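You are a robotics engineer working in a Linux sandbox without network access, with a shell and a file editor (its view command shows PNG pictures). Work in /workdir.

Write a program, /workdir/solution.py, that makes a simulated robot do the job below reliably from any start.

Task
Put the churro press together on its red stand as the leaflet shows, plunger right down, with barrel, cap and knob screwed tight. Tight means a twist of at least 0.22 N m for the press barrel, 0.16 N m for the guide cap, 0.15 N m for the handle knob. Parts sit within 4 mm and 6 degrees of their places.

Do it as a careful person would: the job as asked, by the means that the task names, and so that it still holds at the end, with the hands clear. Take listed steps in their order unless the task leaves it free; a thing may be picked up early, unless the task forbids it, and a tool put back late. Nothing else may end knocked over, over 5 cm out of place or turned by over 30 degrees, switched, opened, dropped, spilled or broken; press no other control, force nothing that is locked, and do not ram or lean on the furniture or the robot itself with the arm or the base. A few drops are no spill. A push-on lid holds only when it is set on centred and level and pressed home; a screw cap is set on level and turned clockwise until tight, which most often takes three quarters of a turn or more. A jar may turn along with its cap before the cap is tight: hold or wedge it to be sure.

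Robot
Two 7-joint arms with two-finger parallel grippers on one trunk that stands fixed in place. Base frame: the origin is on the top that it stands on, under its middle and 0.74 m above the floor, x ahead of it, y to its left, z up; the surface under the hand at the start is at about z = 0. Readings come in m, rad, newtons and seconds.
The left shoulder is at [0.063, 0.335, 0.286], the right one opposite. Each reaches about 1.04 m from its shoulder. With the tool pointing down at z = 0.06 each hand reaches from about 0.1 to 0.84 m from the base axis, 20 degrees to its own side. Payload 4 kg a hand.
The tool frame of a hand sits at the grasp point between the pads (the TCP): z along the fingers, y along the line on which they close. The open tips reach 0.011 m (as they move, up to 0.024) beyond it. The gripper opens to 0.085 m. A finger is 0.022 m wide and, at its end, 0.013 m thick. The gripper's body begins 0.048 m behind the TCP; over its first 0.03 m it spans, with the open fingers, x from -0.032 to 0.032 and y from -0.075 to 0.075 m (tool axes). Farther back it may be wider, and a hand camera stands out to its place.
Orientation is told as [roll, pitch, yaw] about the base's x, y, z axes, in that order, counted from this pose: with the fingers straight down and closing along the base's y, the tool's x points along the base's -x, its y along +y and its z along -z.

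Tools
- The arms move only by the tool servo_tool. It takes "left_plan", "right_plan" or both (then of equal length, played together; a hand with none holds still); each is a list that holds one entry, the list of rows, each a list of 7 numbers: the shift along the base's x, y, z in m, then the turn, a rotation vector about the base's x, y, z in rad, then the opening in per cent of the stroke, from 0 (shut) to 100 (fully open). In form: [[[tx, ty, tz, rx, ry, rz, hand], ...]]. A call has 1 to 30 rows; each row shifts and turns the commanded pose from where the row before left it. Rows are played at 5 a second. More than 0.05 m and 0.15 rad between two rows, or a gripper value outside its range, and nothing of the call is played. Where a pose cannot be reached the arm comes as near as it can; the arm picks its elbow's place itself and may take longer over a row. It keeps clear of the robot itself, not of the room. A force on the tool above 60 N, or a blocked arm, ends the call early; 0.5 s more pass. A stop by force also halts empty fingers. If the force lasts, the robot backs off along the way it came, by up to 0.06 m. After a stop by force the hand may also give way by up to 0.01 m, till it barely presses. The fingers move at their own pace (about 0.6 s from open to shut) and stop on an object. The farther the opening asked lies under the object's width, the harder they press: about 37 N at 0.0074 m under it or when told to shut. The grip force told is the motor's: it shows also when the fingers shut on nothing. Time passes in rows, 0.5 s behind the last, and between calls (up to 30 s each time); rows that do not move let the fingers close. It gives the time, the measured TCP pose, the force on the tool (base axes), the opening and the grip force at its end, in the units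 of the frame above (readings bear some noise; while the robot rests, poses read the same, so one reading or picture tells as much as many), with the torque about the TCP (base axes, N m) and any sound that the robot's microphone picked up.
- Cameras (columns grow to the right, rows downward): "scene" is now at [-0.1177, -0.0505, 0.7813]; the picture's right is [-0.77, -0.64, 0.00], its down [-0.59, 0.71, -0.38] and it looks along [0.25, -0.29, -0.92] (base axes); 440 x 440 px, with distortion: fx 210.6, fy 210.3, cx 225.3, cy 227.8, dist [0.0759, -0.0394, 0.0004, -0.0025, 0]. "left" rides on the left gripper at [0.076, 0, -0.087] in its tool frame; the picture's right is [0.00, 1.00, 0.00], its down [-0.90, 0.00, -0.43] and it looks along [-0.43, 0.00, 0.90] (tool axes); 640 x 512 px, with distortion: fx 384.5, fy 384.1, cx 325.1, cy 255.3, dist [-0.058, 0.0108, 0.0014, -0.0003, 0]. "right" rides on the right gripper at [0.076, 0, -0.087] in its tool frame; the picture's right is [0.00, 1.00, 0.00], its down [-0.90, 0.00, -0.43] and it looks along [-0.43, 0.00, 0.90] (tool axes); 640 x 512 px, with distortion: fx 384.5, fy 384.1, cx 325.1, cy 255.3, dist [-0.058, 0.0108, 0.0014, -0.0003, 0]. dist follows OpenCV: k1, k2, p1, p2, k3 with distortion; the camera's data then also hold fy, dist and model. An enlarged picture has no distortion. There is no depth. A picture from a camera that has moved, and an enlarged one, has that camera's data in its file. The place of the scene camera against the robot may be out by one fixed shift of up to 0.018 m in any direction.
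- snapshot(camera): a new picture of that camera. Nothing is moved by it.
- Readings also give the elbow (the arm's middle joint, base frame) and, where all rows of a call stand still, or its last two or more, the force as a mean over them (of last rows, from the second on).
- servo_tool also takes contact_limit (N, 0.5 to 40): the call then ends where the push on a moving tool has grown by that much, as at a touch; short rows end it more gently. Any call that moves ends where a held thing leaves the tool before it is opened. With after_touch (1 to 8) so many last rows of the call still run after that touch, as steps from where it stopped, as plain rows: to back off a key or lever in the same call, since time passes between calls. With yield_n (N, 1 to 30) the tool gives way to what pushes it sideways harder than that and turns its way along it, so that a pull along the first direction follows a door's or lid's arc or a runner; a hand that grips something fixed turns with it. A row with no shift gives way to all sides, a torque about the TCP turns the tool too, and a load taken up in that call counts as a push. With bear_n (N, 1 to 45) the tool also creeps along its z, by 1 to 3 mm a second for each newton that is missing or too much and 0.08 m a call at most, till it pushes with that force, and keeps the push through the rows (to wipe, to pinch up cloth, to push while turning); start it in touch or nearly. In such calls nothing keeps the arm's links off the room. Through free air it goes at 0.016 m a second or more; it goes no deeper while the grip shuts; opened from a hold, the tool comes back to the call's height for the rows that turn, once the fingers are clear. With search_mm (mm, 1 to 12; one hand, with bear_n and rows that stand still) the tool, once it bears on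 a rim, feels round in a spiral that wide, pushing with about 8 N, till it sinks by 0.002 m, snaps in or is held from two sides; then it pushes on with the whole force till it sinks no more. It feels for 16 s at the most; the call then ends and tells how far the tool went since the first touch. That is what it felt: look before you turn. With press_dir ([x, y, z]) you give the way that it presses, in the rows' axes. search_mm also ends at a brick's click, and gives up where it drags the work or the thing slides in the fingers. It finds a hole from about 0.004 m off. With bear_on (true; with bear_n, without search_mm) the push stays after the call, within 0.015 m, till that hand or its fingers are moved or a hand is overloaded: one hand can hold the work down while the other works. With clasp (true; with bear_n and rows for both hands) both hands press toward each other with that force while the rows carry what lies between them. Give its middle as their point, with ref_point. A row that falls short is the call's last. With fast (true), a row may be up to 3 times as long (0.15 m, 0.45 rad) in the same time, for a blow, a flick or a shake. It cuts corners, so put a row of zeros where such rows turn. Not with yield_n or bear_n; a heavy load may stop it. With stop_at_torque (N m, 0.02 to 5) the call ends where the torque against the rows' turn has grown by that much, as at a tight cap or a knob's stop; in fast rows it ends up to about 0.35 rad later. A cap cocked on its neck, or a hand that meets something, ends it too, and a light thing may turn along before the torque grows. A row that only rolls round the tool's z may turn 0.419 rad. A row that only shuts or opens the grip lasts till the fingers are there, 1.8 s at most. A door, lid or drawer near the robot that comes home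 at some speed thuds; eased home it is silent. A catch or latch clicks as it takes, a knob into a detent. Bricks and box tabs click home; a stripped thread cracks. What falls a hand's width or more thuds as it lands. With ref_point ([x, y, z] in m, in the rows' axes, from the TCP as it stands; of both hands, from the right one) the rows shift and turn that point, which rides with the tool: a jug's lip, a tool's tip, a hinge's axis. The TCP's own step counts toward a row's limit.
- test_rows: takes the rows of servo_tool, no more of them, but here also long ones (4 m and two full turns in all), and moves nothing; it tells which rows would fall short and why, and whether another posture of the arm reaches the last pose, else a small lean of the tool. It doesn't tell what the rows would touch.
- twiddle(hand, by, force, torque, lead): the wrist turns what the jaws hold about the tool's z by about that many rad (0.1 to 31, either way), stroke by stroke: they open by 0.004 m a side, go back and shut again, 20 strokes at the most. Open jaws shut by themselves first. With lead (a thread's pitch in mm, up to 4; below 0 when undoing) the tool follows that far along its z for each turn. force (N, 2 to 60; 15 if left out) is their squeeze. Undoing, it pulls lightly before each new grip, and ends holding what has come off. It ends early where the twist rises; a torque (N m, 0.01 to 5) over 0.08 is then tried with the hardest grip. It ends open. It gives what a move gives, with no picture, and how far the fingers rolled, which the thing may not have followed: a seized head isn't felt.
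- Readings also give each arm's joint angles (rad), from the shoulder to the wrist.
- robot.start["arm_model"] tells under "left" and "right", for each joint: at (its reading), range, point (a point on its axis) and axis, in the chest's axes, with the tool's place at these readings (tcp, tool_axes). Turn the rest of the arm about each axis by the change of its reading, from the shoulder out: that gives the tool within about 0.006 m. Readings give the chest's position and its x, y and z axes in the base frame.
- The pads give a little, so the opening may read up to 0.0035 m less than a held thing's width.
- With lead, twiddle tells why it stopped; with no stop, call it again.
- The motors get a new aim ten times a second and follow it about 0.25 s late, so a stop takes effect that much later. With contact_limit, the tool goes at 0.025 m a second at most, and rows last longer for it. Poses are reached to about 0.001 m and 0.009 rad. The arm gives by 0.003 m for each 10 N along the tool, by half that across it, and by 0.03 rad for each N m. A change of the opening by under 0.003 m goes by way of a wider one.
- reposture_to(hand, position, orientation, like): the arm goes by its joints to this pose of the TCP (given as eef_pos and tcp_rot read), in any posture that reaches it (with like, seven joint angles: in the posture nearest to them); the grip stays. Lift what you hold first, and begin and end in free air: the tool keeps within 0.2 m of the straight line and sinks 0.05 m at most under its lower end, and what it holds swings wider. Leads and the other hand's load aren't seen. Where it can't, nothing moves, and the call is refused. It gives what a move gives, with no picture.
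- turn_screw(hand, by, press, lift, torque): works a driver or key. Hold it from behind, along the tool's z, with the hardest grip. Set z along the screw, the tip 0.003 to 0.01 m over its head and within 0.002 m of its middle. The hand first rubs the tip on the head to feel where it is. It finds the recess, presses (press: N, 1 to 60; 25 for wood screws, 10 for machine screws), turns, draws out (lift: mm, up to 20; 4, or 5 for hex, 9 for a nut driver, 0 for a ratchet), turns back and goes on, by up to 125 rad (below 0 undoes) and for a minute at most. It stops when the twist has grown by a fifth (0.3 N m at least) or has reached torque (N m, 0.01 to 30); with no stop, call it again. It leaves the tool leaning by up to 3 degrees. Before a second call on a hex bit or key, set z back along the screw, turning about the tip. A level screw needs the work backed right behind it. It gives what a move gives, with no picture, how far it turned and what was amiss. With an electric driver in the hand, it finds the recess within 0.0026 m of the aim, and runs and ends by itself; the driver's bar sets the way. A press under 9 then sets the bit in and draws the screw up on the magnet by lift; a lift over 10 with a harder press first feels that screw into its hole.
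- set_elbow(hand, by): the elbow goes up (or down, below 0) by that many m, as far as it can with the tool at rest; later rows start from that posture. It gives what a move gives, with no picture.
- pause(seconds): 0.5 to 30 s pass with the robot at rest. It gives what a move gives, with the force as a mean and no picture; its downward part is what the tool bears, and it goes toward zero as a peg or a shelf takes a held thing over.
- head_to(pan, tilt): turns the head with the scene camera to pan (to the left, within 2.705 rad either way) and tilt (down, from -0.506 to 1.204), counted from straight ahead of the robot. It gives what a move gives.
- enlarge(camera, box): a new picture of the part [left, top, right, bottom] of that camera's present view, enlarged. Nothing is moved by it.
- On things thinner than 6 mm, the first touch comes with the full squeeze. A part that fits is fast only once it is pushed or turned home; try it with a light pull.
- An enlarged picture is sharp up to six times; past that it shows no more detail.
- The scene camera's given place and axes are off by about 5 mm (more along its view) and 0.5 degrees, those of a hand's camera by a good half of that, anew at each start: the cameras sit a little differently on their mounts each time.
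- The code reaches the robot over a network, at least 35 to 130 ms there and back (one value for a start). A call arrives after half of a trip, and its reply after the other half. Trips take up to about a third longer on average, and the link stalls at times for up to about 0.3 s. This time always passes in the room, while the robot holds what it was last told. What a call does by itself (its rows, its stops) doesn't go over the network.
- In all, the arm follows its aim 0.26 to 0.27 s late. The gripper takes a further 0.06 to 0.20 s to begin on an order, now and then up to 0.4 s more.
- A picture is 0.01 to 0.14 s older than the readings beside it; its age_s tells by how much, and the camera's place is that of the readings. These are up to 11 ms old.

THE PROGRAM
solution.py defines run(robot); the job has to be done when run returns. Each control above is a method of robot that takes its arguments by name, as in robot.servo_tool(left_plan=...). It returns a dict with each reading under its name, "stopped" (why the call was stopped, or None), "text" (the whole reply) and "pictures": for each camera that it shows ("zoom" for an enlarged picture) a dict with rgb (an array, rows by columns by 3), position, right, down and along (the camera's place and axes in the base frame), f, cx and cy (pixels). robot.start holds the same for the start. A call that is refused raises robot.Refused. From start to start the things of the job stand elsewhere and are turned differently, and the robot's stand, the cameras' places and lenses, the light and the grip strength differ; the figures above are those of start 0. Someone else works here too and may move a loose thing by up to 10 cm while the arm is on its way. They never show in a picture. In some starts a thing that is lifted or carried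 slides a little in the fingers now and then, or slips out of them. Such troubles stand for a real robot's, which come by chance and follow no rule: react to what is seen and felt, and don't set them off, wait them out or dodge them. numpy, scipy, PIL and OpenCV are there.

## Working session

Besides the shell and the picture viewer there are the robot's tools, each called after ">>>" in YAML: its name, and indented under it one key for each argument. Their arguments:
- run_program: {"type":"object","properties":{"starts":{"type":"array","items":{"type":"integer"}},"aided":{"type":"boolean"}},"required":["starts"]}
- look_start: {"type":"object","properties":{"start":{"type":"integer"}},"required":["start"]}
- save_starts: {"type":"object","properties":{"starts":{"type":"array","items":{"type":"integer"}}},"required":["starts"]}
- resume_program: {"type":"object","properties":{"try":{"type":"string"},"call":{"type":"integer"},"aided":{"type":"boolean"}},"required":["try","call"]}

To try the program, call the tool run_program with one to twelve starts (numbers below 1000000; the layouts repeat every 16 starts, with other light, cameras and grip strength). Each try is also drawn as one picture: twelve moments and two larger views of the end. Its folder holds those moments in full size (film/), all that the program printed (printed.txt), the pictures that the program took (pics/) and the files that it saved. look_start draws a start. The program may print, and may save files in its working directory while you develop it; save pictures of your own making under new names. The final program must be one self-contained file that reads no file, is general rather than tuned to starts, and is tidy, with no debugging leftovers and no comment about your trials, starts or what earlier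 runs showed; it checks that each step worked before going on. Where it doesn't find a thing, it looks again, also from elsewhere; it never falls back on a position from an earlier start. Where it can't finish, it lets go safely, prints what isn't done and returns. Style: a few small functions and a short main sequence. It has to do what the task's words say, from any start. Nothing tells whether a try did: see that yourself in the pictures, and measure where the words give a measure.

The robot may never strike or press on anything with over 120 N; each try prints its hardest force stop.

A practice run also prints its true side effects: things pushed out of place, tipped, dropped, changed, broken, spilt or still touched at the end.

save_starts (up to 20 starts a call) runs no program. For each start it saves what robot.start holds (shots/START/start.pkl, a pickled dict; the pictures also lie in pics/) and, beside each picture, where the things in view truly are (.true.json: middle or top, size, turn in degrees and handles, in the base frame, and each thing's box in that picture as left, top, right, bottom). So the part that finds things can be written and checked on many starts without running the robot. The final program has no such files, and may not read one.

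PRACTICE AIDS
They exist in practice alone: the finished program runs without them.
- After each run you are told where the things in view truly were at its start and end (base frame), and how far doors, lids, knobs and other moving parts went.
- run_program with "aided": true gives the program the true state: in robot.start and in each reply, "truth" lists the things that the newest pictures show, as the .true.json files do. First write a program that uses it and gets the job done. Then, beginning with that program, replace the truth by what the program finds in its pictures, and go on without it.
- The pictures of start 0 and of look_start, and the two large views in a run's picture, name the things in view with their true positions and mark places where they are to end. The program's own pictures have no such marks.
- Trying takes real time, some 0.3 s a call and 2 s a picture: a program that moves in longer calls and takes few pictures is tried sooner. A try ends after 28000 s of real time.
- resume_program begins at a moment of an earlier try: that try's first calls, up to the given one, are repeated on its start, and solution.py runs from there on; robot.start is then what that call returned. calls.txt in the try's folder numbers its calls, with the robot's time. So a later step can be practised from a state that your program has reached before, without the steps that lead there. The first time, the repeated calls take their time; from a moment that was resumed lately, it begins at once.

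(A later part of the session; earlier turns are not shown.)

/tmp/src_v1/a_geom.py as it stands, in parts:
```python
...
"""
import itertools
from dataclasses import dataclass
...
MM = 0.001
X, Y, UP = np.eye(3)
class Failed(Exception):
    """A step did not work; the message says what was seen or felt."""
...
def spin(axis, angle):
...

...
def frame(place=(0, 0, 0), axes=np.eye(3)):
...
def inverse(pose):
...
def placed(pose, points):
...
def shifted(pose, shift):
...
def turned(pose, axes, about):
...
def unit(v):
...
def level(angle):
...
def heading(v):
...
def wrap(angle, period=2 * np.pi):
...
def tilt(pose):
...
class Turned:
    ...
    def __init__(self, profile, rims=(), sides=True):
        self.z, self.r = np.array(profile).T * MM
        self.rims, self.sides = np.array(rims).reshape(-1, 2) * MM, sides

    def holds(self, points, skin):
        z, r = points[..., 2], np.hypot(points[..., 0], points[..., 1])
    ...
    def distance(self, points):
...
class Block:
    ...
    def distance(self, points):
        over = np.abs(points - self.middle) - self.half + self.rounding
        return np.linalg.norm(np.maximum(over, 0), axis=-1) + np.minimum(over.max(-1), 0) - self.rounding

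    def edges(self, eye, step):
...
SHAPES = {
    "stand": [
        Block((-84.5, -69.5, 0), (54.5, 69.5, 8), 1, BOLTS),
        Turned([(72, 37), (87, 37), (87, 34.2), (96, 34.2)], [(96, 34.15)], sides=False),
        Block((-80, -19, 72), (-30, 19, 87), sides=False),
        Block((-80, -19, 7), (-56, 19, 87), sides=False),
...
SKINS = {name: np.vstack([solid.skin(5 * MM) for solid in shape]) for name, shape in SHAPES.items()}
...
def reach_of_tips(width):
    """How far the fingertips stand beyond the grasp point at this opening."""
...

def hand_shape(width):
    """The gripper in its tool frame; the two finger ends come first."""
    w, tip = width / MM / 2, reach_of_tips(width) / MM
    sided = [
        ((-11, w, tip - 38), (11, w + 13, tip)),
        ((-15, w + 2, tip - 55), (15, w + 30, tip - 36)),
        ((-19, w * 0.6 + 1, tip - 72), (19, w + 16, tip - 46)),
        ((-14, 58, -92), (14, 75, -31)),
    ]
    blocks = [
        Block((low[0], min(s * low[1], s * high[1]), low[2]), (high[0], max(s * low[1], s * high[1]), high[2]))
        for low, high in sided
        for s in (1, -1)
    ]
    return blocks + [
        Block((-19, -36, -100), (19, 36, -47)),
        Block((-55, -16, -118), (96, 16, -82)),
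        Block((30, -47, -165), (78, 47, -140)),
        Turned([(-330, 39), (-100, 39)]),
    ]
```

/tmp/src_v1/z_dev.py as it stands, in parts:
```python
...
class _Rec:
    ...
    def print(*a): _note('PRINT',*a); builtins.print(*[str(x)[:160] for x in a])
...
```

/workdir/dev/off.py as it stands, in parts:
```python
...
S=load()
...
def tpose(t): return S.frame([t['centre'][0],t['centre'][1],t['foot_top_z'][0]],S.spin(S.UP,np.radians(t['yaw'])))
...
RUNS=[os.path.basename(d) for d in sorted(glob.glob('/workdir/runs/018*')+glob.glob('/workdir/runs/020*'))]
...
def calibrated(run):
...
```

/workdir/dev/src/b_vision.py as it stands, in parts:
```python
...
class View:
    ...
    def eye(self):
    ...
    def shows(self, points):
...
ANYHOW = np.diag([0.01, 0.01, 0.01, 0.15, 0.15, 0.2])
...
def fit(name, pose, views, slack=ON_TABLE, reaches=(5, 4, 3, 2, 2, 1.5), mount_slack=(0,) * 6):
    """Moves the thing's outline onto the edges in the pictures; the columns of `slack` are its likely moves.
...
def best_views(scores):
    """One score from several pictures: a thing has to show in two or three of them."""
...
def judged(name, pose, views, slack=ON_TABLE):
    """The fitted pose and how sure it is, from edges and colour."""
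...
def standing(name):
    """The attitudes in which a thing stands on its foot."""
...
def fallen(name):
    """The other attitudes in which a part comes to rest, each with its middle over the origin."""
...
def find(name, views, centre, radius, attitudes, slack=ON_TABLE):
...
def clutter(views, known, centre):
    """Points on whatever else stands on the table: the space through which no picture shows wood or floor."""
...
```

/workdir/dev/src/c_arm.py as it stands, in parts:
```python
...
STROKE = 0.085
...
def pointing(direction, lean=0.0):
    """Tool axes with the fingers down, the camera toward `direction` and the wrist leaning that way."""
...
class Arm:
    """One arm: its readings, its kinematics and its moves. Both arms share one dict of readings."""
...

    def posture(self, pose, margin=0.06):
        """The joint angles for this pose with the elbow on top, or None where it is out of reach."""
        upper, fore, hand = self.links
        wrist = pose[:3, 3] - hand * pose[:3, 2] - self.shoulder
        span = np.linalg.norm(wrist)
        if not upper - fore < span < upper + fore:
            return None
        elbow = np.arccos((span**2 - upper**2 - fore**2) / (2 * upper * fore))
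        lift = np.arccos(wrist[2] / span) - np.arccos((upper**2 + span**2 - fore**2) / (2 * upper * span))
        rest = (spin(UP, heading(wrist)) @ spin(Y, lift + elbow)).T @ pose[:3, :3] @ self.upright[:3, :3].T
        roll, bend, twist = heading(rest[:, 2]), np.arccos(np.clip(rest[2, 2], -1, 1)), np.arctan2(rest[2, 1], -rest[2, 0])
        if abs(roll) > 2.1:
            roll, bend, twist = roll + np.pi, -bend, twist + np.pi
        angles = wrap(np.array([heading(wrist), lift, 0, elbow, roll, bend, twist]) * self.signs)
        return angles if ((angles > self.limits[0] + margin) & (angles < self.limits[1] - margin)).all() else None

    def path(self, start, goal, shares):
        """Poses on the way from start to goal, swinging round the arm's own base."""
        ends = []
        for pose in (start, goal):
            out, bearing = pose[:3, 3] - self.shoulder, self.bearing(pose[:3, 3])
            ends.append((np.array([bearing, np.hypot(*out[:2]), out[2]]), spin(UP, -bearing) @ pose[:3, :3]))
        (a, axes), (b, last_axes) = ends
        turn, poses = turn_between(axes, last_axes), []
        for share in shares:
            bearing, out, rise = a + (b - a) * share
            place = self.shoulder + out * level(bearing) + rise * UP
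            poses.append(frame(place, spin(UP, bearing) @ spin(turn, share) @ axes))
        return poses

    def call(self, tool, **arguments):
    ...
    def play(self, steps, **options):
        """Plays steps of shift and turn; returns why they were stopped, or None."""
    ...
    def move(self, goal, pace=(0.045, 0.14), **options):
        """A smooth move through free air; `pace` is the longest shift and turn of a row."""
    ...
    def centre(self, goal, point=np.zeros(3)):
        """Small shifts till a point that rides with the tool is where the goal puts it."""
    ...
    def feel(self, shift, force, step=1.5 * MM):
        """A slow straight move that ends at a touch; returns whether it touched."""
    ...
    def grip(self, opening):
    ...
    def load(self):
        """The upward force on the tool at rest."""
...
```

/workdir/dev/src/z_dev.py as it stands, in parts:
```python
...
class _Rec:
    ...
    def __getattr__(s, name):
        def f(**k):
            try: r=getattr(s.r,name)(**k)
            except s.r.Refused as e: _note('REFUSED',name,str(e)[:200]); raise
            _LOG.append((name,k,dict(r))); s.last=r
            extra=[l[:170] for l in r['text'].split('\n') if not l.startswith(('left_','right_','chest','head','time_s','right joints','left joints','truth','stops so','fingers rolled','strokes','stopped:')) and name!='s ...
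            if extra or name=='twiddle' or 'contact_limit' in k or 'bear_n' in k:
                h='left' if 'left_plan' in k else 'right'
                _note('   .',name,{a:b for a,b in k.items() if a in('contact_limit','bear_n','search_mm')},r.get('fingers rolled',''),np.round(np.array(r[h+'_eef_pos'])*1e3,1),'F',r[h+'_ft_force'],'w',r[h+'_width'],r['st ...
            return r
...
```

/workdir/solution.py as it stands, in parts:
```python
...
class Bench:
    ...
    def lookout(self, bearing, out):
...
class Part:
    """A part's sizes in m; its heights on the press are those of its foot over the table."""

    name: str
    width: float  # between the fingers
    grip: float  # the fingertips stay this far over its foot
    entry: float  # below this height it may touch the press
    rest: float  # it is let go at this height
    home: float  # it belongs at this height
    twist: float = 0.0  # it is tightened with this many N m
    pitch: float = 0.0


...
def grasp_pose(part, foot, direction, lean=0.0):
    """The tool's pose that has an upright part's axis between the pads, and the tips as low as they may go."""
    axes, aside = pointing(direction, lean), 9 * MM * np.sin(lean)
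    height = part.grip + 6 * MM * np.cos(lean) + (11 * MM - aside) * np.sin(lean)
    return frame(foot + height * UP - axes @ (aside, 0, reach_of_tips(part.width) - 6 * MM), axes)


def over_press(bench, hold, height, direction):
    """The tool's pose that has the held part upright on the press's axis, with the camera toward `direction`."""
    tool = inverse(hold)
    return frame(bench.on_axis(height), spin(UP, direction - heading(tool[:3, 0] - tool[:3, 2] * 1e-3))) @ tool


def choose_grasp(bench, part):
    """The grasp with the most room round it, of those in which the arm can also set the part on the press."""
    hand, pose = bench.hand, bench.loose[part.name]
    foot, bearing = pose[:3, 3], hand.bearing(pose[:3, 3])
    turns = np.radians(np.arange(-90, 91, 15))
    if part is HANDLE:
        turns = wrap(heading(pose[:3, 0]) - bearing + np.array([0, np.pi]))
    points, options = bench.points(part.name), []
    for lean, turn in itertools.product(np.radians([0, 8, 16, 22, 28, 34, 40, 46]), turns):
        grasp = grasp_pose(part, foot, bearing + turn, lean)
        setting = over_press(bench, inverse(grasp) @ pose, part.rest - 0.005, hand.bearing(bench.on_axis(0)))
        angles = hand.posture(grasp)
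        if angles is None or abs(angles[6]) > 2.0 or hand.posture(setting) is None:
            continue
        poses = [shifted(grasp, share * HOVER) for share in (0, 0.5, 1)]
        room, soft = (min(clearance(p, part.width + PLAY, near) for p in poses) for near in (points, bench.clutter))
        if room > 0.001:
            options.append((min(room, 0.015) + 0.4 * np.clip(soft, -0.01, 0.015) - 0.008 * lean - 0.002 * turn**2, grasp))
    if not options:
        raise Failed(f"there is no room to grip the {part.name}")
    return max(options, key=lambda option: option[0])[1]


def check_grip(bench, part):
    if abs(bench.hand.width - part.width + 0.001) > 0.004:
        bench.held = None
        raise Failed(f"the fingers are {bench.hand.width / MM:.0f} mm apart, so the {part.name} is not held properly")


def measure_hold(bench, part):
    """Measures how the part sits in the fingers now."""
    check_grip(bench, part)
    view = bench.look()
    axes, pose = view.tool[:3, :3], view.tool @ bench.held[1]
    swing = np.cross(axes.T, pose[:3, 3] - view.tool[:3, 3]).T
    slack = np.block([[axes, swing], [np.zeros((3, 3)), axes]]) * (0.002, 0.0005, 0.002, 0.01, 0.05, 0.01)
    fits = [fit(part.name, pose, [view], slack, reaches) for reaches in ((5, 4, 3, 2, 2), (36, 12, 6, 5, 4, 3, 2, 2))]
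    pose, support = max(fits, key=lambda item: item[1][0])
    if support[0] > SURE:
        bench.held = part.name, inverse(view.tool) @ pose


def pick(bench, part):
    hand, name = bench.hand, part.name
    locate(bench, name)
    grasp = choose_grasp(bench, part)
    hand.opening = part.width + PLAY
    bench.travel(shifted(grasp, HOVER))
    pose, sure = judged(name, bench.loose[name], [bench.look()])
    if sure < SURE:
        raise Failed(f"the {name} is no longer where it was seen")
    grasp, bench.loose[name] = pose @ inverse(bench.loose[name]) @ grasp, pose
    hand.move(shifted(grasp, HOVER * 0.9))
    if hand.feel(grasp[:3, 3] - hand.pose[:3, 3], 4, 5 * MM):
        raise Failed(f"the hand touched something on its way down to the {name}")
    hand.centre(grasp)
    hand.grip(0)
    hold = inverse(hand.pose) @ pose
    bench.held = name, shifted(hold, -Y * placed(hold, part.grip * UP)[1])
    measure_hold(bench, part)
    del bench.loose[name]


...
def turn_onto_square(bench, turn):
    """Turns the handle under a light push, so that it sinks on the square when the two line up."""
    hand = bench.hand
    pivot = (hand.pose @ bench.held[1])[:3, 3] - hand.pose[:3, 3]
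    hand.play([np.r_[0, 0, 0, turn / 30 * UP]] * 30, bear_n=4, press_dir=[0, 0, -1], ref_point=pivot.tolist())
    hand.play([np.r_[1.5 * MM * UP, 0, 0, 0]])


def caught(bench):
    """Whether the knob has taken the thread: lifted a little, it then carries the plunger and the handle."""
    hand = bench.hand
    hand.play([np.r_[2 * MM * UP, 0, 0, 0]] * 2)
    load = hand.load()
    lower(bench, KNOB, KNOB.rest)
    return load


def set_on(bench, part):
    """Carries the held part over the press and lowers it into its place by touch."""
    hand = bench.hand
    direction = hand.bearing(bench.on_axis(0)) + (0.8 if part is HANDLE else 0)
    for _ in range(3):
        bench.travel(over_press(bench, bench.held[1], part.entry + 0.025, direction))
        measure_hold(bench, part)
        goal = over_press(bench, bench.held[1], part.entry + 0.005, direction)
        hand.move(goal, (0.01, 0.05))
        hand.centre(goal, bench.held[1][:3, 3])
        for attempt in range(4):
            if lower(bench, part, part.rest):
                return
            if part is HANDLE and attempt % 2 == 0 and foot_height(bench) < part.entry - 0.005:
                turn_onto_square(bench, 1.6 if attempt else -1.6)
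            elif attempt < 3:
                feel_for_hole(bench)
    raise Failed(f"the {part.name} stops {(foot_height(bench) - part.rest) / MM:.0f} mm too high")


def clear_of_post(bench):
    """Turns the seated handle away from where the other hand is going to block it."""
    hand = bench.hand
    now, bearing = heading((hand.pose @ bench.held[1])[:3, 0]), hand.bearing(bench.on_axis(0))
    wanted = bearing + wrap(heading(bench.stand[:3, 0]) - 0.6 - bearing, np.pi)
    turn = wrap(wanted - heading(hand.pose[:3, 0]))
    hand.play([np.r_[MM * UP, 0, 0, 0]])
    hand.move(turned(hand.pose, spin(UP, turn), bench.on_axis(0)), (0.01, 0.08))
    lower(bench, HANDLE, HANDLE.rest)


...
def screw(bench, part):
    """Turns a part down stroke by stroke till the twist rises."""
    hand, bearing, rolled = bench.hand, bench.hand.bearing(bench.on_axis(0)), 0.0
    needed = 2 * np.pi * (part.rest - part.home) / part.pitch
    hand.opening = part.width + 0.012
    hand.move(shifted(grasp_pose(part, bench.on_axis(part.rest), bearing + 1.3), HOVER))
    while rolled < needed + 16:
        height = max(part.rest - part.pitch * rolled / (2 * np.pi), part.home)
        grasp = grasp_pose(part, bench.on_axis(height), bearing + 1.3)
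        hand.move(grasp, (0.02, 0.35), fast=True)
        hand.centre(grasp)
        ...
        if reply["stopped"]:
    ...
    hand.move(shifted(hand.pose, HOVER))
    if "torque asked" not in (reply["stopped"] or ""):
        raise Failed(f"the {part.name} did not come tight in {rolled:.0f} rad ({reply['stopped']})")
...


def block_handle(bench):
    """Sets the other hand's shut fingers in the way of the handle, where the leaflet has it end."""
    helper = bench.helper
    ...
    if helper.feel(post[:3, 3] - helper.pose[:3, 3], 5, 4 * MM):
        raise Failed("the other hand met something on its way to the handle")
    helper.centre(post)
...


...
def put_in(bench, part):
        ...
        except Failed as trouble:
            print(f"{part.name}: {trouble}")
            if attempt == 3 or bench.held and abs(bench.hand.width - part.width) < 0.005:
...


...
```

```bash
cd /workdir; cat > dev/src/d_bench.py <<'E'

# ---------------------------------------------------------------- the bench

HIGH = 0.40  # the hand is over everything at this height
ROOM = 0.02  # the gap that the hand keeps on its way
SURE = 0.27  # the least score at which a thing counts as seen
LOOSE = ("nozzle", "barrel", "plunger", "cap", "handle", "knob", "rest")


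def clearance(tool, width, points, held=None):
    """The least gap between the hand, with what it holds, and the points or the table."""
    points = points[np.linalg.norm(points - placed(tool, 0.08 * -UP), axis=1) < 0.3]
    shape = hand_shape(width)
    gaps = [placed(tool, np.vstack([block.corners for block in shape[2:]]))[:, 2].min()]
    if len(points):
        gaps.append(distance(shape, tool, points).min())
    if held and len(points):
        gaps.append(distance(SHAPES[held[0]], tool @ held[1], points).min())
    if held:
        gaps.append(placed(tool @ held[1], SKINS[held[0]])[:, 2].min())
    return min(gaps)


class Bench:
    """The two arms and what is known of the table: the loose things, the press so far and other clutter."""

    def __init__(self, robot):
        readings = dict(robot.start)
        arms = [Arm(robot, side, readings) for side in ("left", "right")]
        self.hand, self.helper = arms if readings["pictures"]["scene"]["along"][1] > 0 else arms[::-1]
        self.loose, self.press, self.clutter = {}, {}, np.zeros((0, 3))
        self.held = None  # the part's name and its pose in the tool's frame
        self.taken_from = None  # the pose in which the held part was picked up
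        self.way_back = []  # the poses by which the other hand leaves the press

    @property
    def stand(self):
        return self.press["stand"]

    def on_axis(self, height):
        return self.stand[:3, 3] + height * UP

    def look(self):
        return self.hand.look([(SHAPES[name], pose) for name, pose in self.press.items()])

    def things(self):
        bases = [("arm base", frame(arm.shoulder * (1, 1, 0))) for arm in (self.hand, self.helper)]
        return [*self.loose.items(), *self.press.items(), *bases]

    def points(self, without=None):
        return np.vstack([placed(pose, SKINS[name]) for name, pose in self.things() if name != without])

    def route(self, goal):
        """The lowest way up, across and down that the arm can follow and that keeps clear of everything."""
        hand, points = self.hand, np.vstack([self.points(), self.clutter])

        def room(poses):
            if not hand.can_follow(poses):
                return -1
            return min(clearance(pose, max(hand.width, hand.opening), points, self.held) for pose in poses)

        ups, downs = ([shifted(p, z * UP) for z in np.arange(0, max(HIGH - p[2, 3], 0.01), 0.03)] for p in (hand.pose, goal))
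        rooms = [[room([pose]) for pose in column] for column in (ups, downs)]
        enough, best, way = min(ROOM, *map(max, rooms)) - 0.003, -0.005, None
        for i, j in sorted(itertools.product(range(len(ups)), range(len(downs))), key=sum):
            if best < enough and best + 0.002 < min(rooms[0][i], rooms[1][j]):
                gap = room(hand.path(ups[i], downs[j], np.linspace(0, 1, 19)))
                if gap > best:
                    best, way = gap, [ups[i]] * (i > 0) + [downs[j]] * (j > 0) + [goal]
        return way

    def travel(self, goal):
        """Follows the route to the goal, or where there is none, goes by way of a high pose."""
        hand = self.hand
        for stop in [goal] if self.route(goal) else [hand.lookout(hand.bearing(goal[:3, 3]), 0.33, HIGH), goal]:
            way = self.route(stop)
            if way is None:
                raise Failed(f"there is no free way to {goal[:3, 3].round(3)}")
            for pose in way:
                hand.move(pose, (0.025, 0.1) if self.held else (0.045, 0.14))

    def overlook(self, bearing, out):
        """Brings the open hand high over the table, with the elbow on top."""
        goal, self.hand.opening = self.hand.lookout(bearing, out, HIGH), STROKE
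        if self.press:
            self.travel(goal)
        self.hand.swing(goal)


# ---------------------------------------------------------------- looking


def sweep(bench, out):
    """Pictures of the table all round the working arm."""
    hand, views = bench.hand, []
    bearings = np.radians([110, 74, 38, 2, -34, -70]) * np.sign(hand.shoulder[1])
    bench.overlook(bearings[0], out)
    for bearing in bearings:
        hand.move(hand.lookout(bearing, out, HIGH))
        views.append(bench.look())
    return views


def close_views(bench, place):
    """Pictures of a place from three sides, from as near as the hand safely gets."""
    hand, points, views = bench.hand, np.vstack([bench.points(), bench.clutter]), []
    for turn in (1.2, 0, -1.2):
        direction = hand.bearing(place) + turn
        for height, back in itertools.product(np.arange(0.2, HIGH + 0.01, 0.05), (0.06, 0.12)):
            pose = frame(place * (1, 1, 0) + back * level(direction) + height * UP, pointing(direction))
            if height > place[2] + 0.1 and hand.can_follow([pose]) and clearance(pose, STROKE, points) > 2 * ROOM:
                bench.travel(pose)
                views.append(bench.look())
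                break
    return views


def measure_stand(bench, views):
    """Finds the stand, then measures it and the camera's mount together in close pictures."""
    hand, mount_slack = bench.hand, [3 * MM] * 3 + [0.006] * 3
    plate, sure = find("stand", views, hand.shoulder + 0.1 * X, 0.5, standing("stand"))
    if sure < SURE:
        return False
    tries = []
    for quarter in range(4):
        pose = turned(plate, spin(UP, quarter * np.pi / 2), placed(plate, SHAPES["stand"][0].middle))
        hand.camera.mount = np.eye(4)
        pose, support = fit("stand", pose, views, reaches=(12, 5, 4, 3, 2), mount_slack=mount_slack)
        tries.append((best_views(support), pose, hand.camera.mount))
    _, pose, hand.camera.mount = max(tries, key=lambda item: item[0])
    bearing = hand.bearing(pose[:3, 3])
    hand.move(frame(pose[:3, 3] + HIGH * UP, pointing(bearing + 1.4)))
    for turn in (1.4, 0, -1.4):
        hand.move(frame(pose[:3, 3] + 0.23 * UP, pointing(bearing + turn)))
        views.append(hand.look())
    hand.move(frame(pose[:3, 3] + HIGH * UP, pointing(bearing)))
    pose, support = fit("stand", pose, views, reaches=(16, 5, 4, 3, 2, 2, 1.5), mount_slack=mount_slack)
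    if support[-3:].min() > 0.4:
        bench.press["stand"] = pose
    return bool(bench.press)


def survey(bench):
    """Parks the other arm, then finds the stand, the loose things and the clutter round them."""
    for out, swap in ((0.36, False), (0.46, False), (0.36, True)):
        if swap:
            bench.hand, bench.helper = bench.helper, bench.hand
        bench.helper.swing(bench.helper.lookout(0, 0.36, HIGH))
        views = sweep(bench, out)
        if measure_stand(bench, views):
            break
    else:
        raise Failed("the stand was not found")
    for name in LOOSE:
        pose, sure = find(name, views[:-3], bench.stand[:3, 3], 0.4, standing(name))
        if sure > SURE:
            bench.loose[name] = pose
    bench.clutter = clutter(views, [(SHAPES[name], pose) for name, pose in bench.things()], bench.stand[:3, 3])


def update(bench, views):
    """Follows the standing things in new pictures; returns the names of those that were seen."""
    seen = set()
    for name, pose in bench.loose.items():
        if max(view.shows(placed(pose, SKINS[name])).mean() for view in views) < 0.5:
            continue
        found, sure = judged(name, pose, views)
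        if sure < SURE:
            found, sure = find(name, views, pose[:3, 3], 0.14, standing(name))
        if sure > SURE:
            bench.loose[name] = found
            seen.add(name)
    return seen


def search(bench, name):
    """Looks all round for a part that may lie anyhow, and measures the likeliest find from close by."""
    attitudes = standing(name) + fallen(name)
    bench.loose.pop(name, None)
    for out in (0.36, 0.46):
        views = sweep(bench, out)
        update(bench, views)
        pose, _ = find(name, views, bench.stand[:3, 3], 0.5, attitudes)
        if pose is not None:
            middle = placed(pose, SKINS[name]).mean(0)
            pose, sure = find(name, close_views(bench, middle) or views, middle, 0.04, attitudes, ANYHOW)
            if sure > SURE:
                bench.loose[name] = pose
                return
    raise Failed(f"the {name} is nowhere to be seen")


def locate(bench, name):
    """Makes sure where a part is now: from over its last place, then from all round."""
    hand = bench.hand
    if name in bench.loose:
        place = bench.loose[name][:3, 3]
        bench.overlook(hand.bearing(place), np.clip(np.linalg.norm((place - hand.shoulder)[:2]) + 0.08, 0.28, 0.46))
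        if name in update(bench, [bench.look()]):
            return
    search(bench, name)
E
python3 - <<'E'
p='/workdir/dev/src/c_arm.py'; s=open(p).read()
s=s.replace('''    def path(self, start, goal, shares):''','''    def can_follow(self, poses):
        """Whether the arm reaches these poses one after the other, without turning a joint over."""
        postures = [self.posture(pose) for pose in poses]
        return all(angles is not None for angles in postures) and (np.abs(np.diff(postures, axis=0)) < 1).all()

    def path(self, start, goal, shares):''')
s=s.replace('''    def posture(self, pose, margin=0.06):''','''    def lookout(self, bearing, out, height):
        return frame(self.shoulder * (1, 1, 0) + out * level(bearing) + height * UP, pointing(bearing))

    def posture(self, pose, margin=0.04):''')
open(p,'w').write(s)
p='/workdir/dev/src/a_geom.py'; s=open(p).read()
s=s.replace('''        self.rims, self.sides = np.array(rims).reshape(-1, 2) * MM, sides
''','''        self.rims, self.sides = np.array(rims).reshape(-1, 2) * MM, sides
        self.corners = np.array([r * level(a) + z * UP for z, r in zip(self.z, self.r) for a in np.arange(8) * np.pi / 4])
''')
open(p,'w').write(s)
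E
cat > dev/src/e_job.py <<'E'

# ---------------------------------------------------------------- picking up


@dataclass
class Part:
    """A part's sizes in m; its heights on the press are those of its foot over the table."""

    name: str
    width: float  # between the fingers
    grip: float  # the fingertips stay this far over its foot
    entry: float  # below this height it may touch the press
    rest: float  # it is let go at this height
    home: float  # it belongs at this height
    twist: float = 0.0  # it is tightened with this many N m
    pitch: float = 0.0


NOZZLE = Part("nozzle", 0.0454, 0.037, 0.096, 0.057, 0.057)
BARREL = Part("barrel", 0.054, 0.080, 0.106, 0.095, 0.090, 0.35, 0.002)
PLUNGER = Part("plunger", 0.012, 0.109, 0.205, 0.106, 0.106)
CAP = Part("cap", 0.038, 0.0145, 0.271, 0.202, 0.197, 0.26, 0.002)
HANDLE = Part("handle", 0.022, 0.003, 0.271, 0.244, 0.244)
KNOB = Part("knob", 0.0296, 0.010, 0.271, 0.269, 0.263, 0.24, 0.001)
PLAY = 0.018  # the open fingers are this much wider than the part
HOVER = 0.07 * UP
LEANS = np.radians([0, 8, 16, 22, 28, 34, 40, 46, 55, 65, 78, 90])


def grasp_pose(part, foot, direction, lean=0.0):
    """The tool's pose that has an upright part's axis between the pads, and the tips as low as they may go."""
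    axes, aside = pointing(direction, lean), 9 * MM * np.sin(lean) * np.cos(lean)
    height = part.grip + 6 * MM * np.cos(lean) + (11 * MM - abs(aside)) * abs(np.sin(lean))
    return frame(foot + height * UP - axes @ (aside, 0, reach_of_tips(part.width) - 6 * MM), axes)


def over_press(bench, hold, height, direction):
    """The tool's pose that has the held part upright on the press's axis, with the camera toward `direction`."""
    tool = inverse(hold)
    return frame(bench.on_axis(height), spin(UP, direction - heading(tool[:3, 1]) - np.pi / 2)) @ tool


def setting_direction(bench, part, hold):
    """The side from which the arm can lower the held part on the press, or None."""
    hand, points = bench.hand, bench.points(part.name)
    heights = np.linspace(part.rest, max(part.rest + HOVER[2], part.entry + 0.025), 3)
    for turn in sorted(np.arange(-2.4, 2.5, 0.4), key=lambda turn: abs(turn - 0.8 * (part is HANDLE))):
        direction = hand.bearing(bench.on_axis(0)) + turn
        poses = [over_press(bench, hold, height, direction) for height in heights]
        if hand.can_follow(poses) and min(clearance(pose, part.width + PLAY, points) for pose in poses) > 0.001:
            return direction
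    return None


def grasps(bench, part):
    """All the ways to grip a loose part that the arm reaches, each with a cost for its awkwardness."""
    hand, pose = bench.hand, bench.loose[part.name]
    upright = tilt(pose) < 0.3
    front = heading(pose[:3, :3].T @ (level(hand.bearing(pose[:3, 3])) if upright else UP))
    directions = (np.pi * np.arange(2)) if part is HANDLE else front + np.radians(np.arange(0, 360, 15 if upright else 180))
    for direction, lean in itertools.product(directions, np.r_[LEANS, -LEANS[1:]]):
        grasp = pose @ grasp_pose(part, np.zeros(3), direction, lean)
        angles, slant = hand.posture(grasp), np.pi - tilt(grasp)
        if angles is not None and abs(angles[6]) < 2.4 and slant < 1 and hand.can_follow([shifted(grasp, HOVER)]):
            yield grasp, 0.003 * (abs(lean) + slant + lean**2 + slant**2) + 0.002 * angles[6] ** 2 + 0.003 * (lean < 0)


def choose_grasp(bench, part):
    """The grasp with the most room round it, of those in which the arm can also set the part on the press."""
    points, best, choice = bench.points(part.name), -1, None
    for grasp, cost in sorted(grasps(bench, part), key=lambda item: item[1]):
        if best > 0.021 - cost:
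            break
        poses = [shifted(grasp, share * HOVER) for share in (0, 0.5, 1)]
        room, soft = (min(clearance(p, part.width + PLAY, near) for p in poses) for near in (points, bench.clutter))
        merit = min(room, 0.015) + 0.4 * np.clip(soft, -0.01, 0.015) - cost
        hold = inverse(grasp) @ bench.loose[part.name]
        if room > 0.001 and merit > best and setting_direction(bench, part, hold) is not None:
            best, choice = merit, grasp
    if choice is None:
        raise Failed(f"there is no room to grip the {part.name}")
    return choice


def check_grip(bench, part):
    if abs(bench.hand.width - part.width + 0.001) > 0.004:
        raise Failed(f"the fingers are {bench.hand.width / MM:.0f} mm apart, so the {part.name} is not held properly")


def measure_hold(bench, part):
    """Measures how the part sits in the fingers now."""
    check_grip(bench, part)
    view = bench.look()
    axes, pose = view.tool[:3, :3], view.tool @ bench.held[1]
    swing = np.cross(axes.T, pose[:3, 3] - view.tool[:3, 3]).T
    slack = np.block([[axes, swing], [np.zeros((3, 3)), axes]]) * (0.002, 0.0005, 0.002, 0.01, 0.05, 0.01)
    fits = [fit(part.name, pose, [view], slack, reaches) for reaches in ((5, 4, 3, 2, 2), (36, 12, 6, 5, 4, 3, 2, 2))]
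    pose, support = max(fits, key=lambda item: item[1][0])
    if support[0] > SURE:
        bench.held = part.name, inverse(view.tool) @ pose


def pick(bench, part):
    hand, name = bench.hand, part.name
    grasp = choose_grasp(bench, part)
    hand.opening = part.width + PLAY
    bench.travel(shifted(grasp, HOVER))
    pose, sure = judged(name, bench.loose[name], [bench.look()])
    if sure < SURE:
        raise Failed(f"the {name} is no longer where it was seen")
    grasp = pose @ inverse(bench.loose[name]) @ grasp
    hand.move(shifted(grasp, HOVER * 0.9))
    if hand.feel(grasp[:3, 3] - hand.pose[:3, 3], 4, 5 * MM):
        raise Failed(f"the hand touched something on its way down to the {name}")
    hand.centre(grasp)
    hand.grip(0)
    check_grip(bench, part)
    hold = inverse(hand.pose) @ pose
    bench.held = name, shifted(hold, -Y * placed(hold, part.grip * UP)[1])
    measure_hold(bench, part)
    bench.taken_from = hand.pose @ bench.held[1]
    del bench.loose[name]
    hand.move(shifted(hand.pose, HOVER), (0.02, 0.1))


def let_go(bench, part):
    """Opens the fingers and lifts the hand clear."""
    hand = bench.hand
    hand.grip(max(hand.width, part.width) + PLAY)
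    bench.held = None
    hand.move(shifted(hand.pose, np.clip(HIGH - hand.pose[2, 3], 0, HOVER[2]) * UP), (0.02, 0.1))


def put_back(bench, part):
    """Frees the hand after trouble: a part that is still held goes back to where it was taken from."""
    hand = bench.hand
    hand.load()
    if bench.held and hand.width > 0.003:
        goal = bench.taken_from @ inverse(bench.held[1])
        bench.travel(shifted(goal, HOVER))
        hand.feel(goal[:3, 3] - hand.pose[:3, 3] - 0.003 * UP, 4, 3 * MM)
    if hand.width > 0.003:
        let_go(bench, part)
    bench.held = None


# ---------------------------------------------------------------- setting on


def foot_height(bench):
    return (bench.hand.pose @ bench.held[1])[2, 3]


def lower(bench, part):
    """Lowers the held part till it touches; returns whether it is down in its place."""
    bench.hand.feel((part.rest - 0.003 - foot_height(bench)) * UP, 4)
    check_grip(bench, part)
    if foot_height(bench) > part.rest + 2.5 * MM:
        measure_hold(bench, part)
    return foot_height(bench) < part.rest + 2.5 * MM


def feel_for_hole(bench):
    bench.hand.play(np.zeros((3, 6)), bear_n=6, search_mm=4, press_dir=[0, 0, -1])
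    bench.hand.play([np.r_[1.5 * MM * UP, 0, 0, 0]])


def turn_onto_square(bench, turn):
    """Turns the handle under a light push, so that it sinks on the square when the two line up."""
    hand = bench.hand
    pivot = (hand.pose @ bench.held[1])[:3, 3] - hand.pose[:3, 3]
    hand.play([np.r_[0, 0, 0, turn / 30 * UP]] * 30, bear_n=4, press_dir=[0, 0, -1], ref_point=pivot.tolist())
    hand.play([np.r_[1.5 * MM * UP, 0, 0, 0]])


def caught(bench, free_load):
    """Whether the knob has taken the thread: lifted a little, it then carries the plunger and the handle."""
    bench.hand.play([np.r_[2 * MM * UP, 0, 0, 0]] * 2)
    heavier = bench.hand.load() < free_load - 0.7
    return lower(bench, KNOB) and heavier


def set_on(bench, part):
    """Carries the held part over the press and lowers it into its place by touch."""
    hand = bench.hand
    for _ in range(3):
        direction = setting_direction(bench, part, bench.held[1])
        if direction is None:
            raise Failed(f"the {part.name} sits too crooked in the fingers")
        bench.travel(over_press(bench, bench.held[1], part.entry + 0.025, direction))
        measure_hold(bench, part)
        goal = over_press(bench, bench.held[1], part.entry + 0.005, direction)
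        hand.move(goal, (0.01, 0.05))
        hand.centre(goal, bench.held[1][:3, 3])
        free_load = hand.load()
        for attempt in range(4):
            if lower(bench, part) and (part is not KNOB or caught(bench, free_load)):
                return
            if part is HANDLE and attempt % 2 == 0 and foot_height(bench) < part.entry - 0.005:
                turn_onto_square(bench, 1.6 if attempt else -1.6)
            elif attempt < 3:
                feel_for_hole(bench)
        short = foot_height(bench) - part.rest
        hand.move(shifted(hand.pose, (part.entry + 0.025 - foot_height(bench)) * UP), (0.01, 0.05))
    raise Failed(f"the {part.name} does not go into its place; it stops {short / MM:.0f} mm over it")


def clear_of_post(bench):
    """Turns the seated handle away from where the other hand is going to block it."""
    hand, bearing = bench.hand, bench.hand.bearing(bench.on_axis(0))
    wanted = bearing + wrap(heading(bench.stand[:3, 0]) - 0.6 - bearing, np.pi)
    turn = wrap(wanted - heading(hand.pose[:3, 0]))
    hand.play([np.r_[MM * UP, 0, 0, 0]])
    hand.move(turned(hand.pose, spin(UP, turn), bench.on_axis(0)), (0.01, 0.08))
    lower(bench, HANDLE)


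def seen_in_place(bench, part, height, direction=0.0):
    """Looks at a part on the press from above; returns whether it sits level on the axis at this height."""
    hand, name = bench.hand, part.name
    bench.press[name] = pose = frame(bench.on_axis(height), spin(UP, direction))
    hand.opening = STROKE
    bench.travel(shifted(grasp_pose(part, pose[:3, 3], hand.bearing(pose[:3, 3])), HOVER))
    del bench.press[name]
    found, sure = judged(name, pose, [bench.look()], np.diag([0.0005, 0.0005, 0.003, 0.02, 0.02, 0.1]))
    if sure > SURE and np.linalg.norm((found - pose)[:3, 3]) < 0.003 and tilt(found) < np.radians(4):
        bench.press[name] = found
    return name in bench.press


def put_in(bench, part):
    """Picks a part up and sets it on the press, starting afresh where it slips or will not go in."""
    for _ in range(6):
        try:
            locate(bench, part.name)
            pick(bench, part)
            set_on(bench, part)
            if part is HANDLE:
                clear_of_post(bench)
            direction = heading((bench.hand.pose @ bench.held[1])[:3, 0])
            let_go(bench, part)
            if seen_in_place(bench, part, part.rest, direction):
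                return
            print(f"{part.name}: it is not seen in its place")
        except Failed as trouble:
            print(f"{part.name}: {trouble}")
            put_back(bench, part)
    raise Failed(f"the {part.name} could not be put in")


# ---------------------------------------------------------------- screwing


def screw(bench, part):
    """Turns a part down stroke by stroke till the twist rises."""
    hand, bearing, rolled = bench.hand, bench.hand.bearing(bench.on_axis(0)), 0.0
    needed = 2 * np.pi * (part.rest - part.home) / part.pitch
    hand.opening = part.width + 0.012
    hand.move(shifted(grasp_pose(part, bench.on_axis(part.rest), bearing + 1.3), HOVER))
    while rolled < needed + 16:
        height = max(part.rest - part.pitch * rolled / (2 * np.pi), part.home)
        grasp = grasp_pose(part, bench.on_axis(height), bearing + 1.3)
        hand.move(grasp, (0.02, 0.35), fast=True)
        hand.centre(grasp)
        reply = hand.call("twiddle", hand=hand.side, by=2.6, force=22, torque=part.twist, lead=part.pitch / MM)
        rolled += reply["fingers rolled"]
        if reply["stopped"]:
            break
    let_go(bench, part)
    if "torque asked" not in (reply["stopped"] or "") or rolled < 0.6 * needed:
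        raise Failed(f"the {part.name} did not come tight: {rolled:.0f} rad, {reply['stopped']}")


def block_handle(bench):
    """Sets the other hand's shut fingers in the way of the handle, where the leaflet has it end."""
    helper = bench.helper
    end = bench.stand[:3, 1] * np.sign(bench.stand[:3, 1] @ (helper.shoulder - bench.on_axis(0)))
    ahead = np.cross(end, UP)
    along = unit(-0.82 * end - 0.57 * ahead - 0.17 * UP)
    across = unit(np.cross(along, UP))
    tip = bench.on_axis(HANDLE.home + 0.01) + 0.0445 * end + 0.021 * ahead
    post = frame(tip - reach_of_tips(0) * along, np.c_[np.cross(across, along), across, along])
    helper.grip(0)
    helper.swing(shifted(post, -0.22 * along))
    bench.way_back = [shifted(post, -0.22 * along)]
    helper.move(shifted(post, -0.04 * along))
    if helper.feel(post[:3, 3] - helper.pose[:3, 3], 5, 4 * MM):
        raise Failed("the other hand met something on its way to the handle")
    helper.centre(post)


def withdraw_helper(bench):
    while bench.way_back:
        bench.helper.move(bench.way_back.pop())


def tighten(bench, part):
    if part is KNOB:
        block_handle(bench)
    screw(bench, part)
    withdraw_helper(bench)
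    if not seen_in_place(bench, part, part.home):
        raise Failed(f"the {part.name} is not seen screwed down")


# ---------------------------------------------------------------- the job


def run(robot):
    bench, to_do = Bench(robot), [NOZZLE, BARREL, PLUNGER, CAP, HANDLE, KNOB]
    try:
        survey(bench)
        while to_do:
            put_in(bench, to_do[0])
            if to_do[0].twist:
                tighten(bench, to_do[0])
            to_do.pop(0)
        if not seen_in_place(bench, HANDLE, HANDLE.home, heading(bench.stand[:3, 1])):
            print("not done: the handle is not seen right down and across the stand")
    except (Failed, robot.Refused) as trouble:
        print(f"not done: {', '.join(part.name for part in to_do)} ({trouble})")
        for step in (withdraw_helper, lambda bench: to_do and put_back(bench, to_do[0])):
            with contextlib.suppress(Failed, robot.Refused):
                step(bench)
E
sed -i 's/^import itertools$/import contextlib\nimport itertools/' dev/src/a_geom.py
cat > /tmp/t9.py <<'E'
import sys; sys.path.insert(0,'/workdir/dev')
from off import *
class R: pass
R.start=pickle.load(open(sorted(glob.glob('/workdir/shots/*/start.pkl'))[0],'rb'))
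b=S.Bench(R); h=b.hand
def setpose(p,w):
    h.readings['right_eef_pos']=p[:3,3]; h.readings['right_tcp_rot']=Rot.from_matrix(p[:3,:3]@S.FLIP).as_euler('xyz'); h.readings['right_width']=w
log=[]
def mv(p,*a,**k): log.append(p); setpose(p,h.width)
h.move=mv; h.swing=mv
seen=set(); W={}
for run in RUNS:
    n=int(run[9:])%16
    if n in seen: continue
    seen.add(n)
    V,T,st=calibrated(run); b.press={'stand':st}; b.loose={k:tpose(T[k]) for k in S.LOOSE}
    b.clutter=S.clutter(V,[(S.SHAPES[k],p) for k,p in b.things()],st[:3,3]); line=f'{n:2d}'; t=time.time()
    W[n]=(st,dict(b.loose),b.clutter)
    setpose(h.lookout(0,0.3,0.4),0.085)
    for p in (S.NOZZLE,S.BARREL,S.PLUNGER,S.CAP,S.HANDLE,S.KNOB):
        try:
            f=b.loose[p.name][:3,3]; log.clear()
            b.overlook(h.bearing(f), np.clip(np.linalg.norm((f - h.shoulder)[:2]) + 0.08, 0.28, 0.46)); n0=len(log)-1; log.clear()
            r=S.choose_grasp(b,p); h.opening=p.width+S.PLAY; b.travel(S.shifted(r,S.HOVER)); n1=len(log); log.clear()
            line+=f" |{p.name[:3]} r{np.linalg.norm((f-b.hand.shoulder)[:2])*1e3:3.0f} l{np.degrees(np.arccos(min(1,-r[2,2]))):2.0f} t{np.degrees(S.wrap(S.heading(r[:3,0])-b.hand.bearing(f))):3.0f} c{1e3*S.clearance(r,p.width+S.PLAY,b.points(p.name)):2.0f}"
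            b.held=(p.name,S.inverse(r)@b.loose.pop(p.name)); h.opening=0; setpose(h.pose,p.width)
            d=S.setting_direction(b,p,b.held[1]); b.travel(S.over_press(b,b.held[1],p.entry+0.025,d)); n2=len(log); log.clear()
            setpose(S.shifted(S.over_press(b,b.held[1],p.rest,d),S.HOVER),p.width+S.PLAY); b.held=None
            b.press[p.name]=S.frame(b.on_axis(p.home)); h.opening=S.STROKE
            b.travel(S.shifted(S.grasp_pose(p,b.on_axis(p.home),h.bearing(b.on_axis(0))),S.HOVER))
            line+=f" d{d-h.bearing(b.on_axis(0)):.1f} {n0}{n1}{n2}{len(log)}"
        except S.Failed as e: line+=f' | {e}'; b.held=None; b.loose.pop(p.name,None)
    print(line,round(time.time()-t,1))
pickle.dump(W,open('/workdir/dev/worlds.pkl','wb'))
E
python3 /tmp/t9.py
```

```text
 0 |noz r256 l16 t 60 c41 d-0.0 1121 |bar r135 l22 t  0 c65 d-0.0 1121 |plu r262 l 0 t  0 c104 d-0.0 1131 |cap r294 l 0 t  0 c53 d-0.0 1131 |han r262 l 0 t-38 c18 d0.8 1121 |kno r347 l16 t-150 c46 d-0.0 1221 28.9
 1 |noz r381 l 0 t 30 c17 d-0.0 1121 |bar r399 l 0 t  0 c52 d-0.0 1121 |plu r152 l16 t 60 c27 d-0.0 1231 |cap r257 l 0 t  0 c39 d-0.0 1121 |han r144 l22 t-25 c36 d0.8 1121 |kno r307 l 0 t  0 c23 d-0.0 1121 21.8
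 2 |noz r292 l16 t 15 c37 d-0.0 1121 |bar r195 l 8 t  0 c72 d-0.0 1121 |plu r238 l 0 t  0 c108 d-0.0 1131 |cap r310 l 0 t  0 c46 d-0.0 1131 |han r285 l 8 t-70 c26 d0.8 1131 |kno r181 l16 t-30 c46 d-0.0 1221 23.5
 5 |noz r478 l 0 t  0 c30 d-0.0 1121 |bar r394 l 0 t  0 c98 d-0.0 1121 |plu r245 l 0 t  0 c68 d-0.0 1131 |cap r216 l 8 t-15 c41 d-0.0 1121 |han r237 l34 t101 c32 d0.8 1131 |kno r130 l40 t 75 c14 d0.8 1231 29.1
 6 |noz r267 l28 t-45 c14 d-0.0 1121 |bar r150 l16 t  0 c43 d-0.0 1121 |plu r180 l 8 t  0 c86 d-0.0 1131 |cap r292 l 0 t  0 c53 d-0.0 1131 |han r304 l 0 t-71 c 7 d0.8 1131 |kno r235 l 8 t  0 c37 d-0.0 1131 41.1
12 |noz r403 l 0 t  0 c20 d-0.0 1121 |bar r325 l 0 t  0 c78 d-0.0 1121 |plu r186 l 8 t  0 c52 d-0.0 1131 |cap r208 l 8 t  0 c51 d-0.0 1121 |han r365 l 8 t-61 c40 d0.8 1131 |kno r151 l22 t  0 c18 d-0.0 1131 28.9
 3 |noz r467 l 0 t  0 c19 d-0.0 1121 |bar r315 l 0 t-15 c81 d-0.0 1121 |plu r137 l16 t  0 c53 d-0.0 1131 |cap r 96 l34 t  0 c35 d-0.0 1121 |han r247 l 8 t-36 c39 d0.8 1131 |kno r166 l34 t 75 c15 d-0.0 1231 22.7
 4 |noz r381 l 0 t-30 c23 d-0.0 1121 |bar r406 l 0 t  0 c120 d-0.0 1121 |plu r115 l22 t  0 c47 d-0.0 1131 |cap r180 l16 t  0 c51 d-0.0 1121 |han r313 l 0 t-47 c14 d0.8 1131 |kno r 92 l34 t 30 c14 d-0.0 1231 25.3
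 7 |noz r208 l16 t  0 c15 d-0.0 1131 |bar r136 l22 t  0 c56 d-0.0 1121 |plu r105 l22 t  0 c37 d-0.0 1131 |cap r328 l 0 t  0 c26 d-0.0 1131 |han r270 l34 t 59 c17 d0.8 1131 |kno r183 l16 t  0 c15 d-0.0 1131 35.2
 8 |noz r 97 l34 t  0 c24 d-0.0 1121 |bar r198 l 8 t  0 c60 d-0.0 1121 |plu r225 l 0 t  0 c103 d-0.0 1131 |cap r331 l 0 t  0 c53 d-0.0 1121 |han r285 l 8 t 61 c29 d0.8 1131 |kno r254 l 0 t  0 c48 d-0.0 1131 37.9
 9 |noz r309 l 0 t  0 c26 d-0.0 1121 |bar r409 l 0 t  0 c68 d-0.0 1121 |plu r107 l22 t  0 c39 d-0.0 1121 |cap r252 l 0 t  0 c42 d-0.0 1131 |han r361 l 8 t 64 c11 d0.8 1131 |kno r 92 l34 t 15 c23 d-0.0 1231 38.3
10 |noz r278 l16 t  0 c40 d-0.0 1121 |bar r108 l28 t  0 c49 d-0.0 1121 |plu r113 l22 t-30 c36 d-0.0 1131 |cap r316 l 0 t  0 c53 d-0.0 1131 |han r366 l 0 t-45 c28 d0.8 1231 |kno r287 l 0 t  0 c48 d-0.0 1131 31.1
11 |noz r512 l 0 t  0 c51 d-0.0 1121 |bar r359 l 0 t  0 c97 d-0.0 1121 |plu r106 l28 t 45 c24 d-0.0 1121 |cap r156 l22 t-45 c49 d-0.0 1121 |han r324 l 8 t-56 c30 d0.8 1131 |kno r247 l 8 t 15 c20 d-0.0 1231 30.3
13 |noz r510 l 0 t  0 c54 d-0.0 1121 |bar r339 l 0 t-30 c91 d-0.0 1121 |plu r 97 l22 t  0 c29 d-0.0 1131 |cap r334 l 0 t  0 c34 d-0.0 1131 |han r204 l16 t 48 c38 d0.8 1121 |kno r188 l16 t  0 c33 d-0.0 1131 23.8
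14 |noz r101 l34 t 30 c15 d-0.0 1131 |bar r172 l16 t  0 c91 d-0.0 1121 |plu r232 l 0 t  0 c125 d-0.0 1131 |cap r288 l 0 t  0 c35 d-0.0 1131 |han r295 l 8 t-77 c39 d0.8 1131 |kno r244 l 8 t  0 c47 d-0.0 1131 29.3
15 |noz r325 l16 t  0 c18 d-0.0 1121 |bar r190 l 8 t  0 c56 d-0.0 1121 |plu r200 l 8 t  0 c106 d-0.0 1131 |cap r323 l 0 t  0 c20 d-0.0 1121 |han r340 l 0 t-53 c16 d0.8 1131 |kno r270 l 0 t  0 c48 d-0.0 1131 21.6
```

```bash
cd /workdir; python3 - <<'E'
p='/workdir/dev/src/a_geom.py'; s=open(p).read()
s=s.replace('import contextlib\n','import contextlib\nimport functools\n')
s=s.replace('def hand_shape(width):','@functools.lru_cache\ndef hand_shape(width):')
s=s.replace('''        over = np.abs(points - self.middle) - self.half + self.rounding
        return np.linalg.norm(np.maximum(over, 0), axis=-1) + np.minimum(over.max(-1), 0) - self.rounding
''','''        x, y, z = (np.abs(points[..., i] - self.middle[i]) - self.half[i] + self.rounding for i in range(3))
        outside = np.sqrt(np.maximum(x, 0) ** 2 + np.maximum(y, 0) ** 2 + np.maximum(z, 0) ** 2)
        return outside + np.minimum(np.maximum(np.maximum(x, y), z), 0) - self.rounding
''')
open(p,'w').write(s)
p='/workdir/dev/src/d_bench.py'; s=open(p).read()
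a=s.index('def clearance'); b=s.index('class Bench')
s=s[:a]+'''def clearance(tool, width, points, held=None):
    """The least gap, up to 0.05 m, between the hand with what it holds and the points or the table."""
    bodies = [(hand_shape(width), tool)] + ([(SHAPES[held[0]], tool @ held[1])] if held else [])
    gaps = [0.05]
    for shape, pose in bodies:
        corners = placed(pose, np.vstack([solid.corners for solid in shape]))
        near = points[((points > corners.min(0) - 0.05) & (points < corners.max(0) + 0.05)).all(1)]
        gaps += [corners[:, 2].min(), distance(shape, pose, near).min(initial=1)]
    return min(gaps)


'''+s[b:]
open(p,'w').write(s)
p='/workdir/dev/src/e_job.py'; s=open(p).read()
s=s.replace("yield grasp, 0.003 * (abs(lean) + slant + lean**2 + slant**2) + 0.002 * angles[6] ** 2 + 0.003 * (lean < 0)",
"yield grasp, 0.004 * (abs(lean) + slant + lean**2 + slant**2 + (lean < 0)) + 0.002 * angles[6] ** 2")
open(p,'w').write(s)
E
python3 - <<'E'
import sys; sys.path.insert(0,'/workdir/dev')
from off import *
for p in (S.NOZZLE,S.CAP,S.HANDLE,S.KNOB):
    print(p.name,[round(1e3*S.clearance(S.grasp_pose(p,np.zeros(3),0,l),p.width+S.PLAY,np.zeros((0,3))),1) for l in np.radians([-65,-46,-22,0,8,22,34,46,65])])
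E
```

```text
nozzle [np.float64(38.5), np.float64(39.5), np.float64(40.3), np.float64(40.6), np.float64(40.5), np.float64(40.3), np.float64(40.0), np.float64(39.5), np.float64(3.7)]
cap [np.float64(15.7), np.float64(16.5), np.float64(17.2), np.float64(17.4), np.float64(17.4), np.float64(17.2), np.float64(16.9), np.float64(16.5), np.float64(-18.4)]
handle [np.float64(3.7), np.float64(4.1), np.float64(4.5), np.float64(4.6), np.float64(4.6), np.float64(4.5), np.float64(4.3), np.float64(4.1), np.float64(-29.3)]
knob [np.float64(10.9), np.float64(11.5), np.float64(12.0), np.float64(12.2), np.float64(12.2), np.float64(12.0), np.float64(11.8), np.float64(11.5), np.float64(-22.5)]
```

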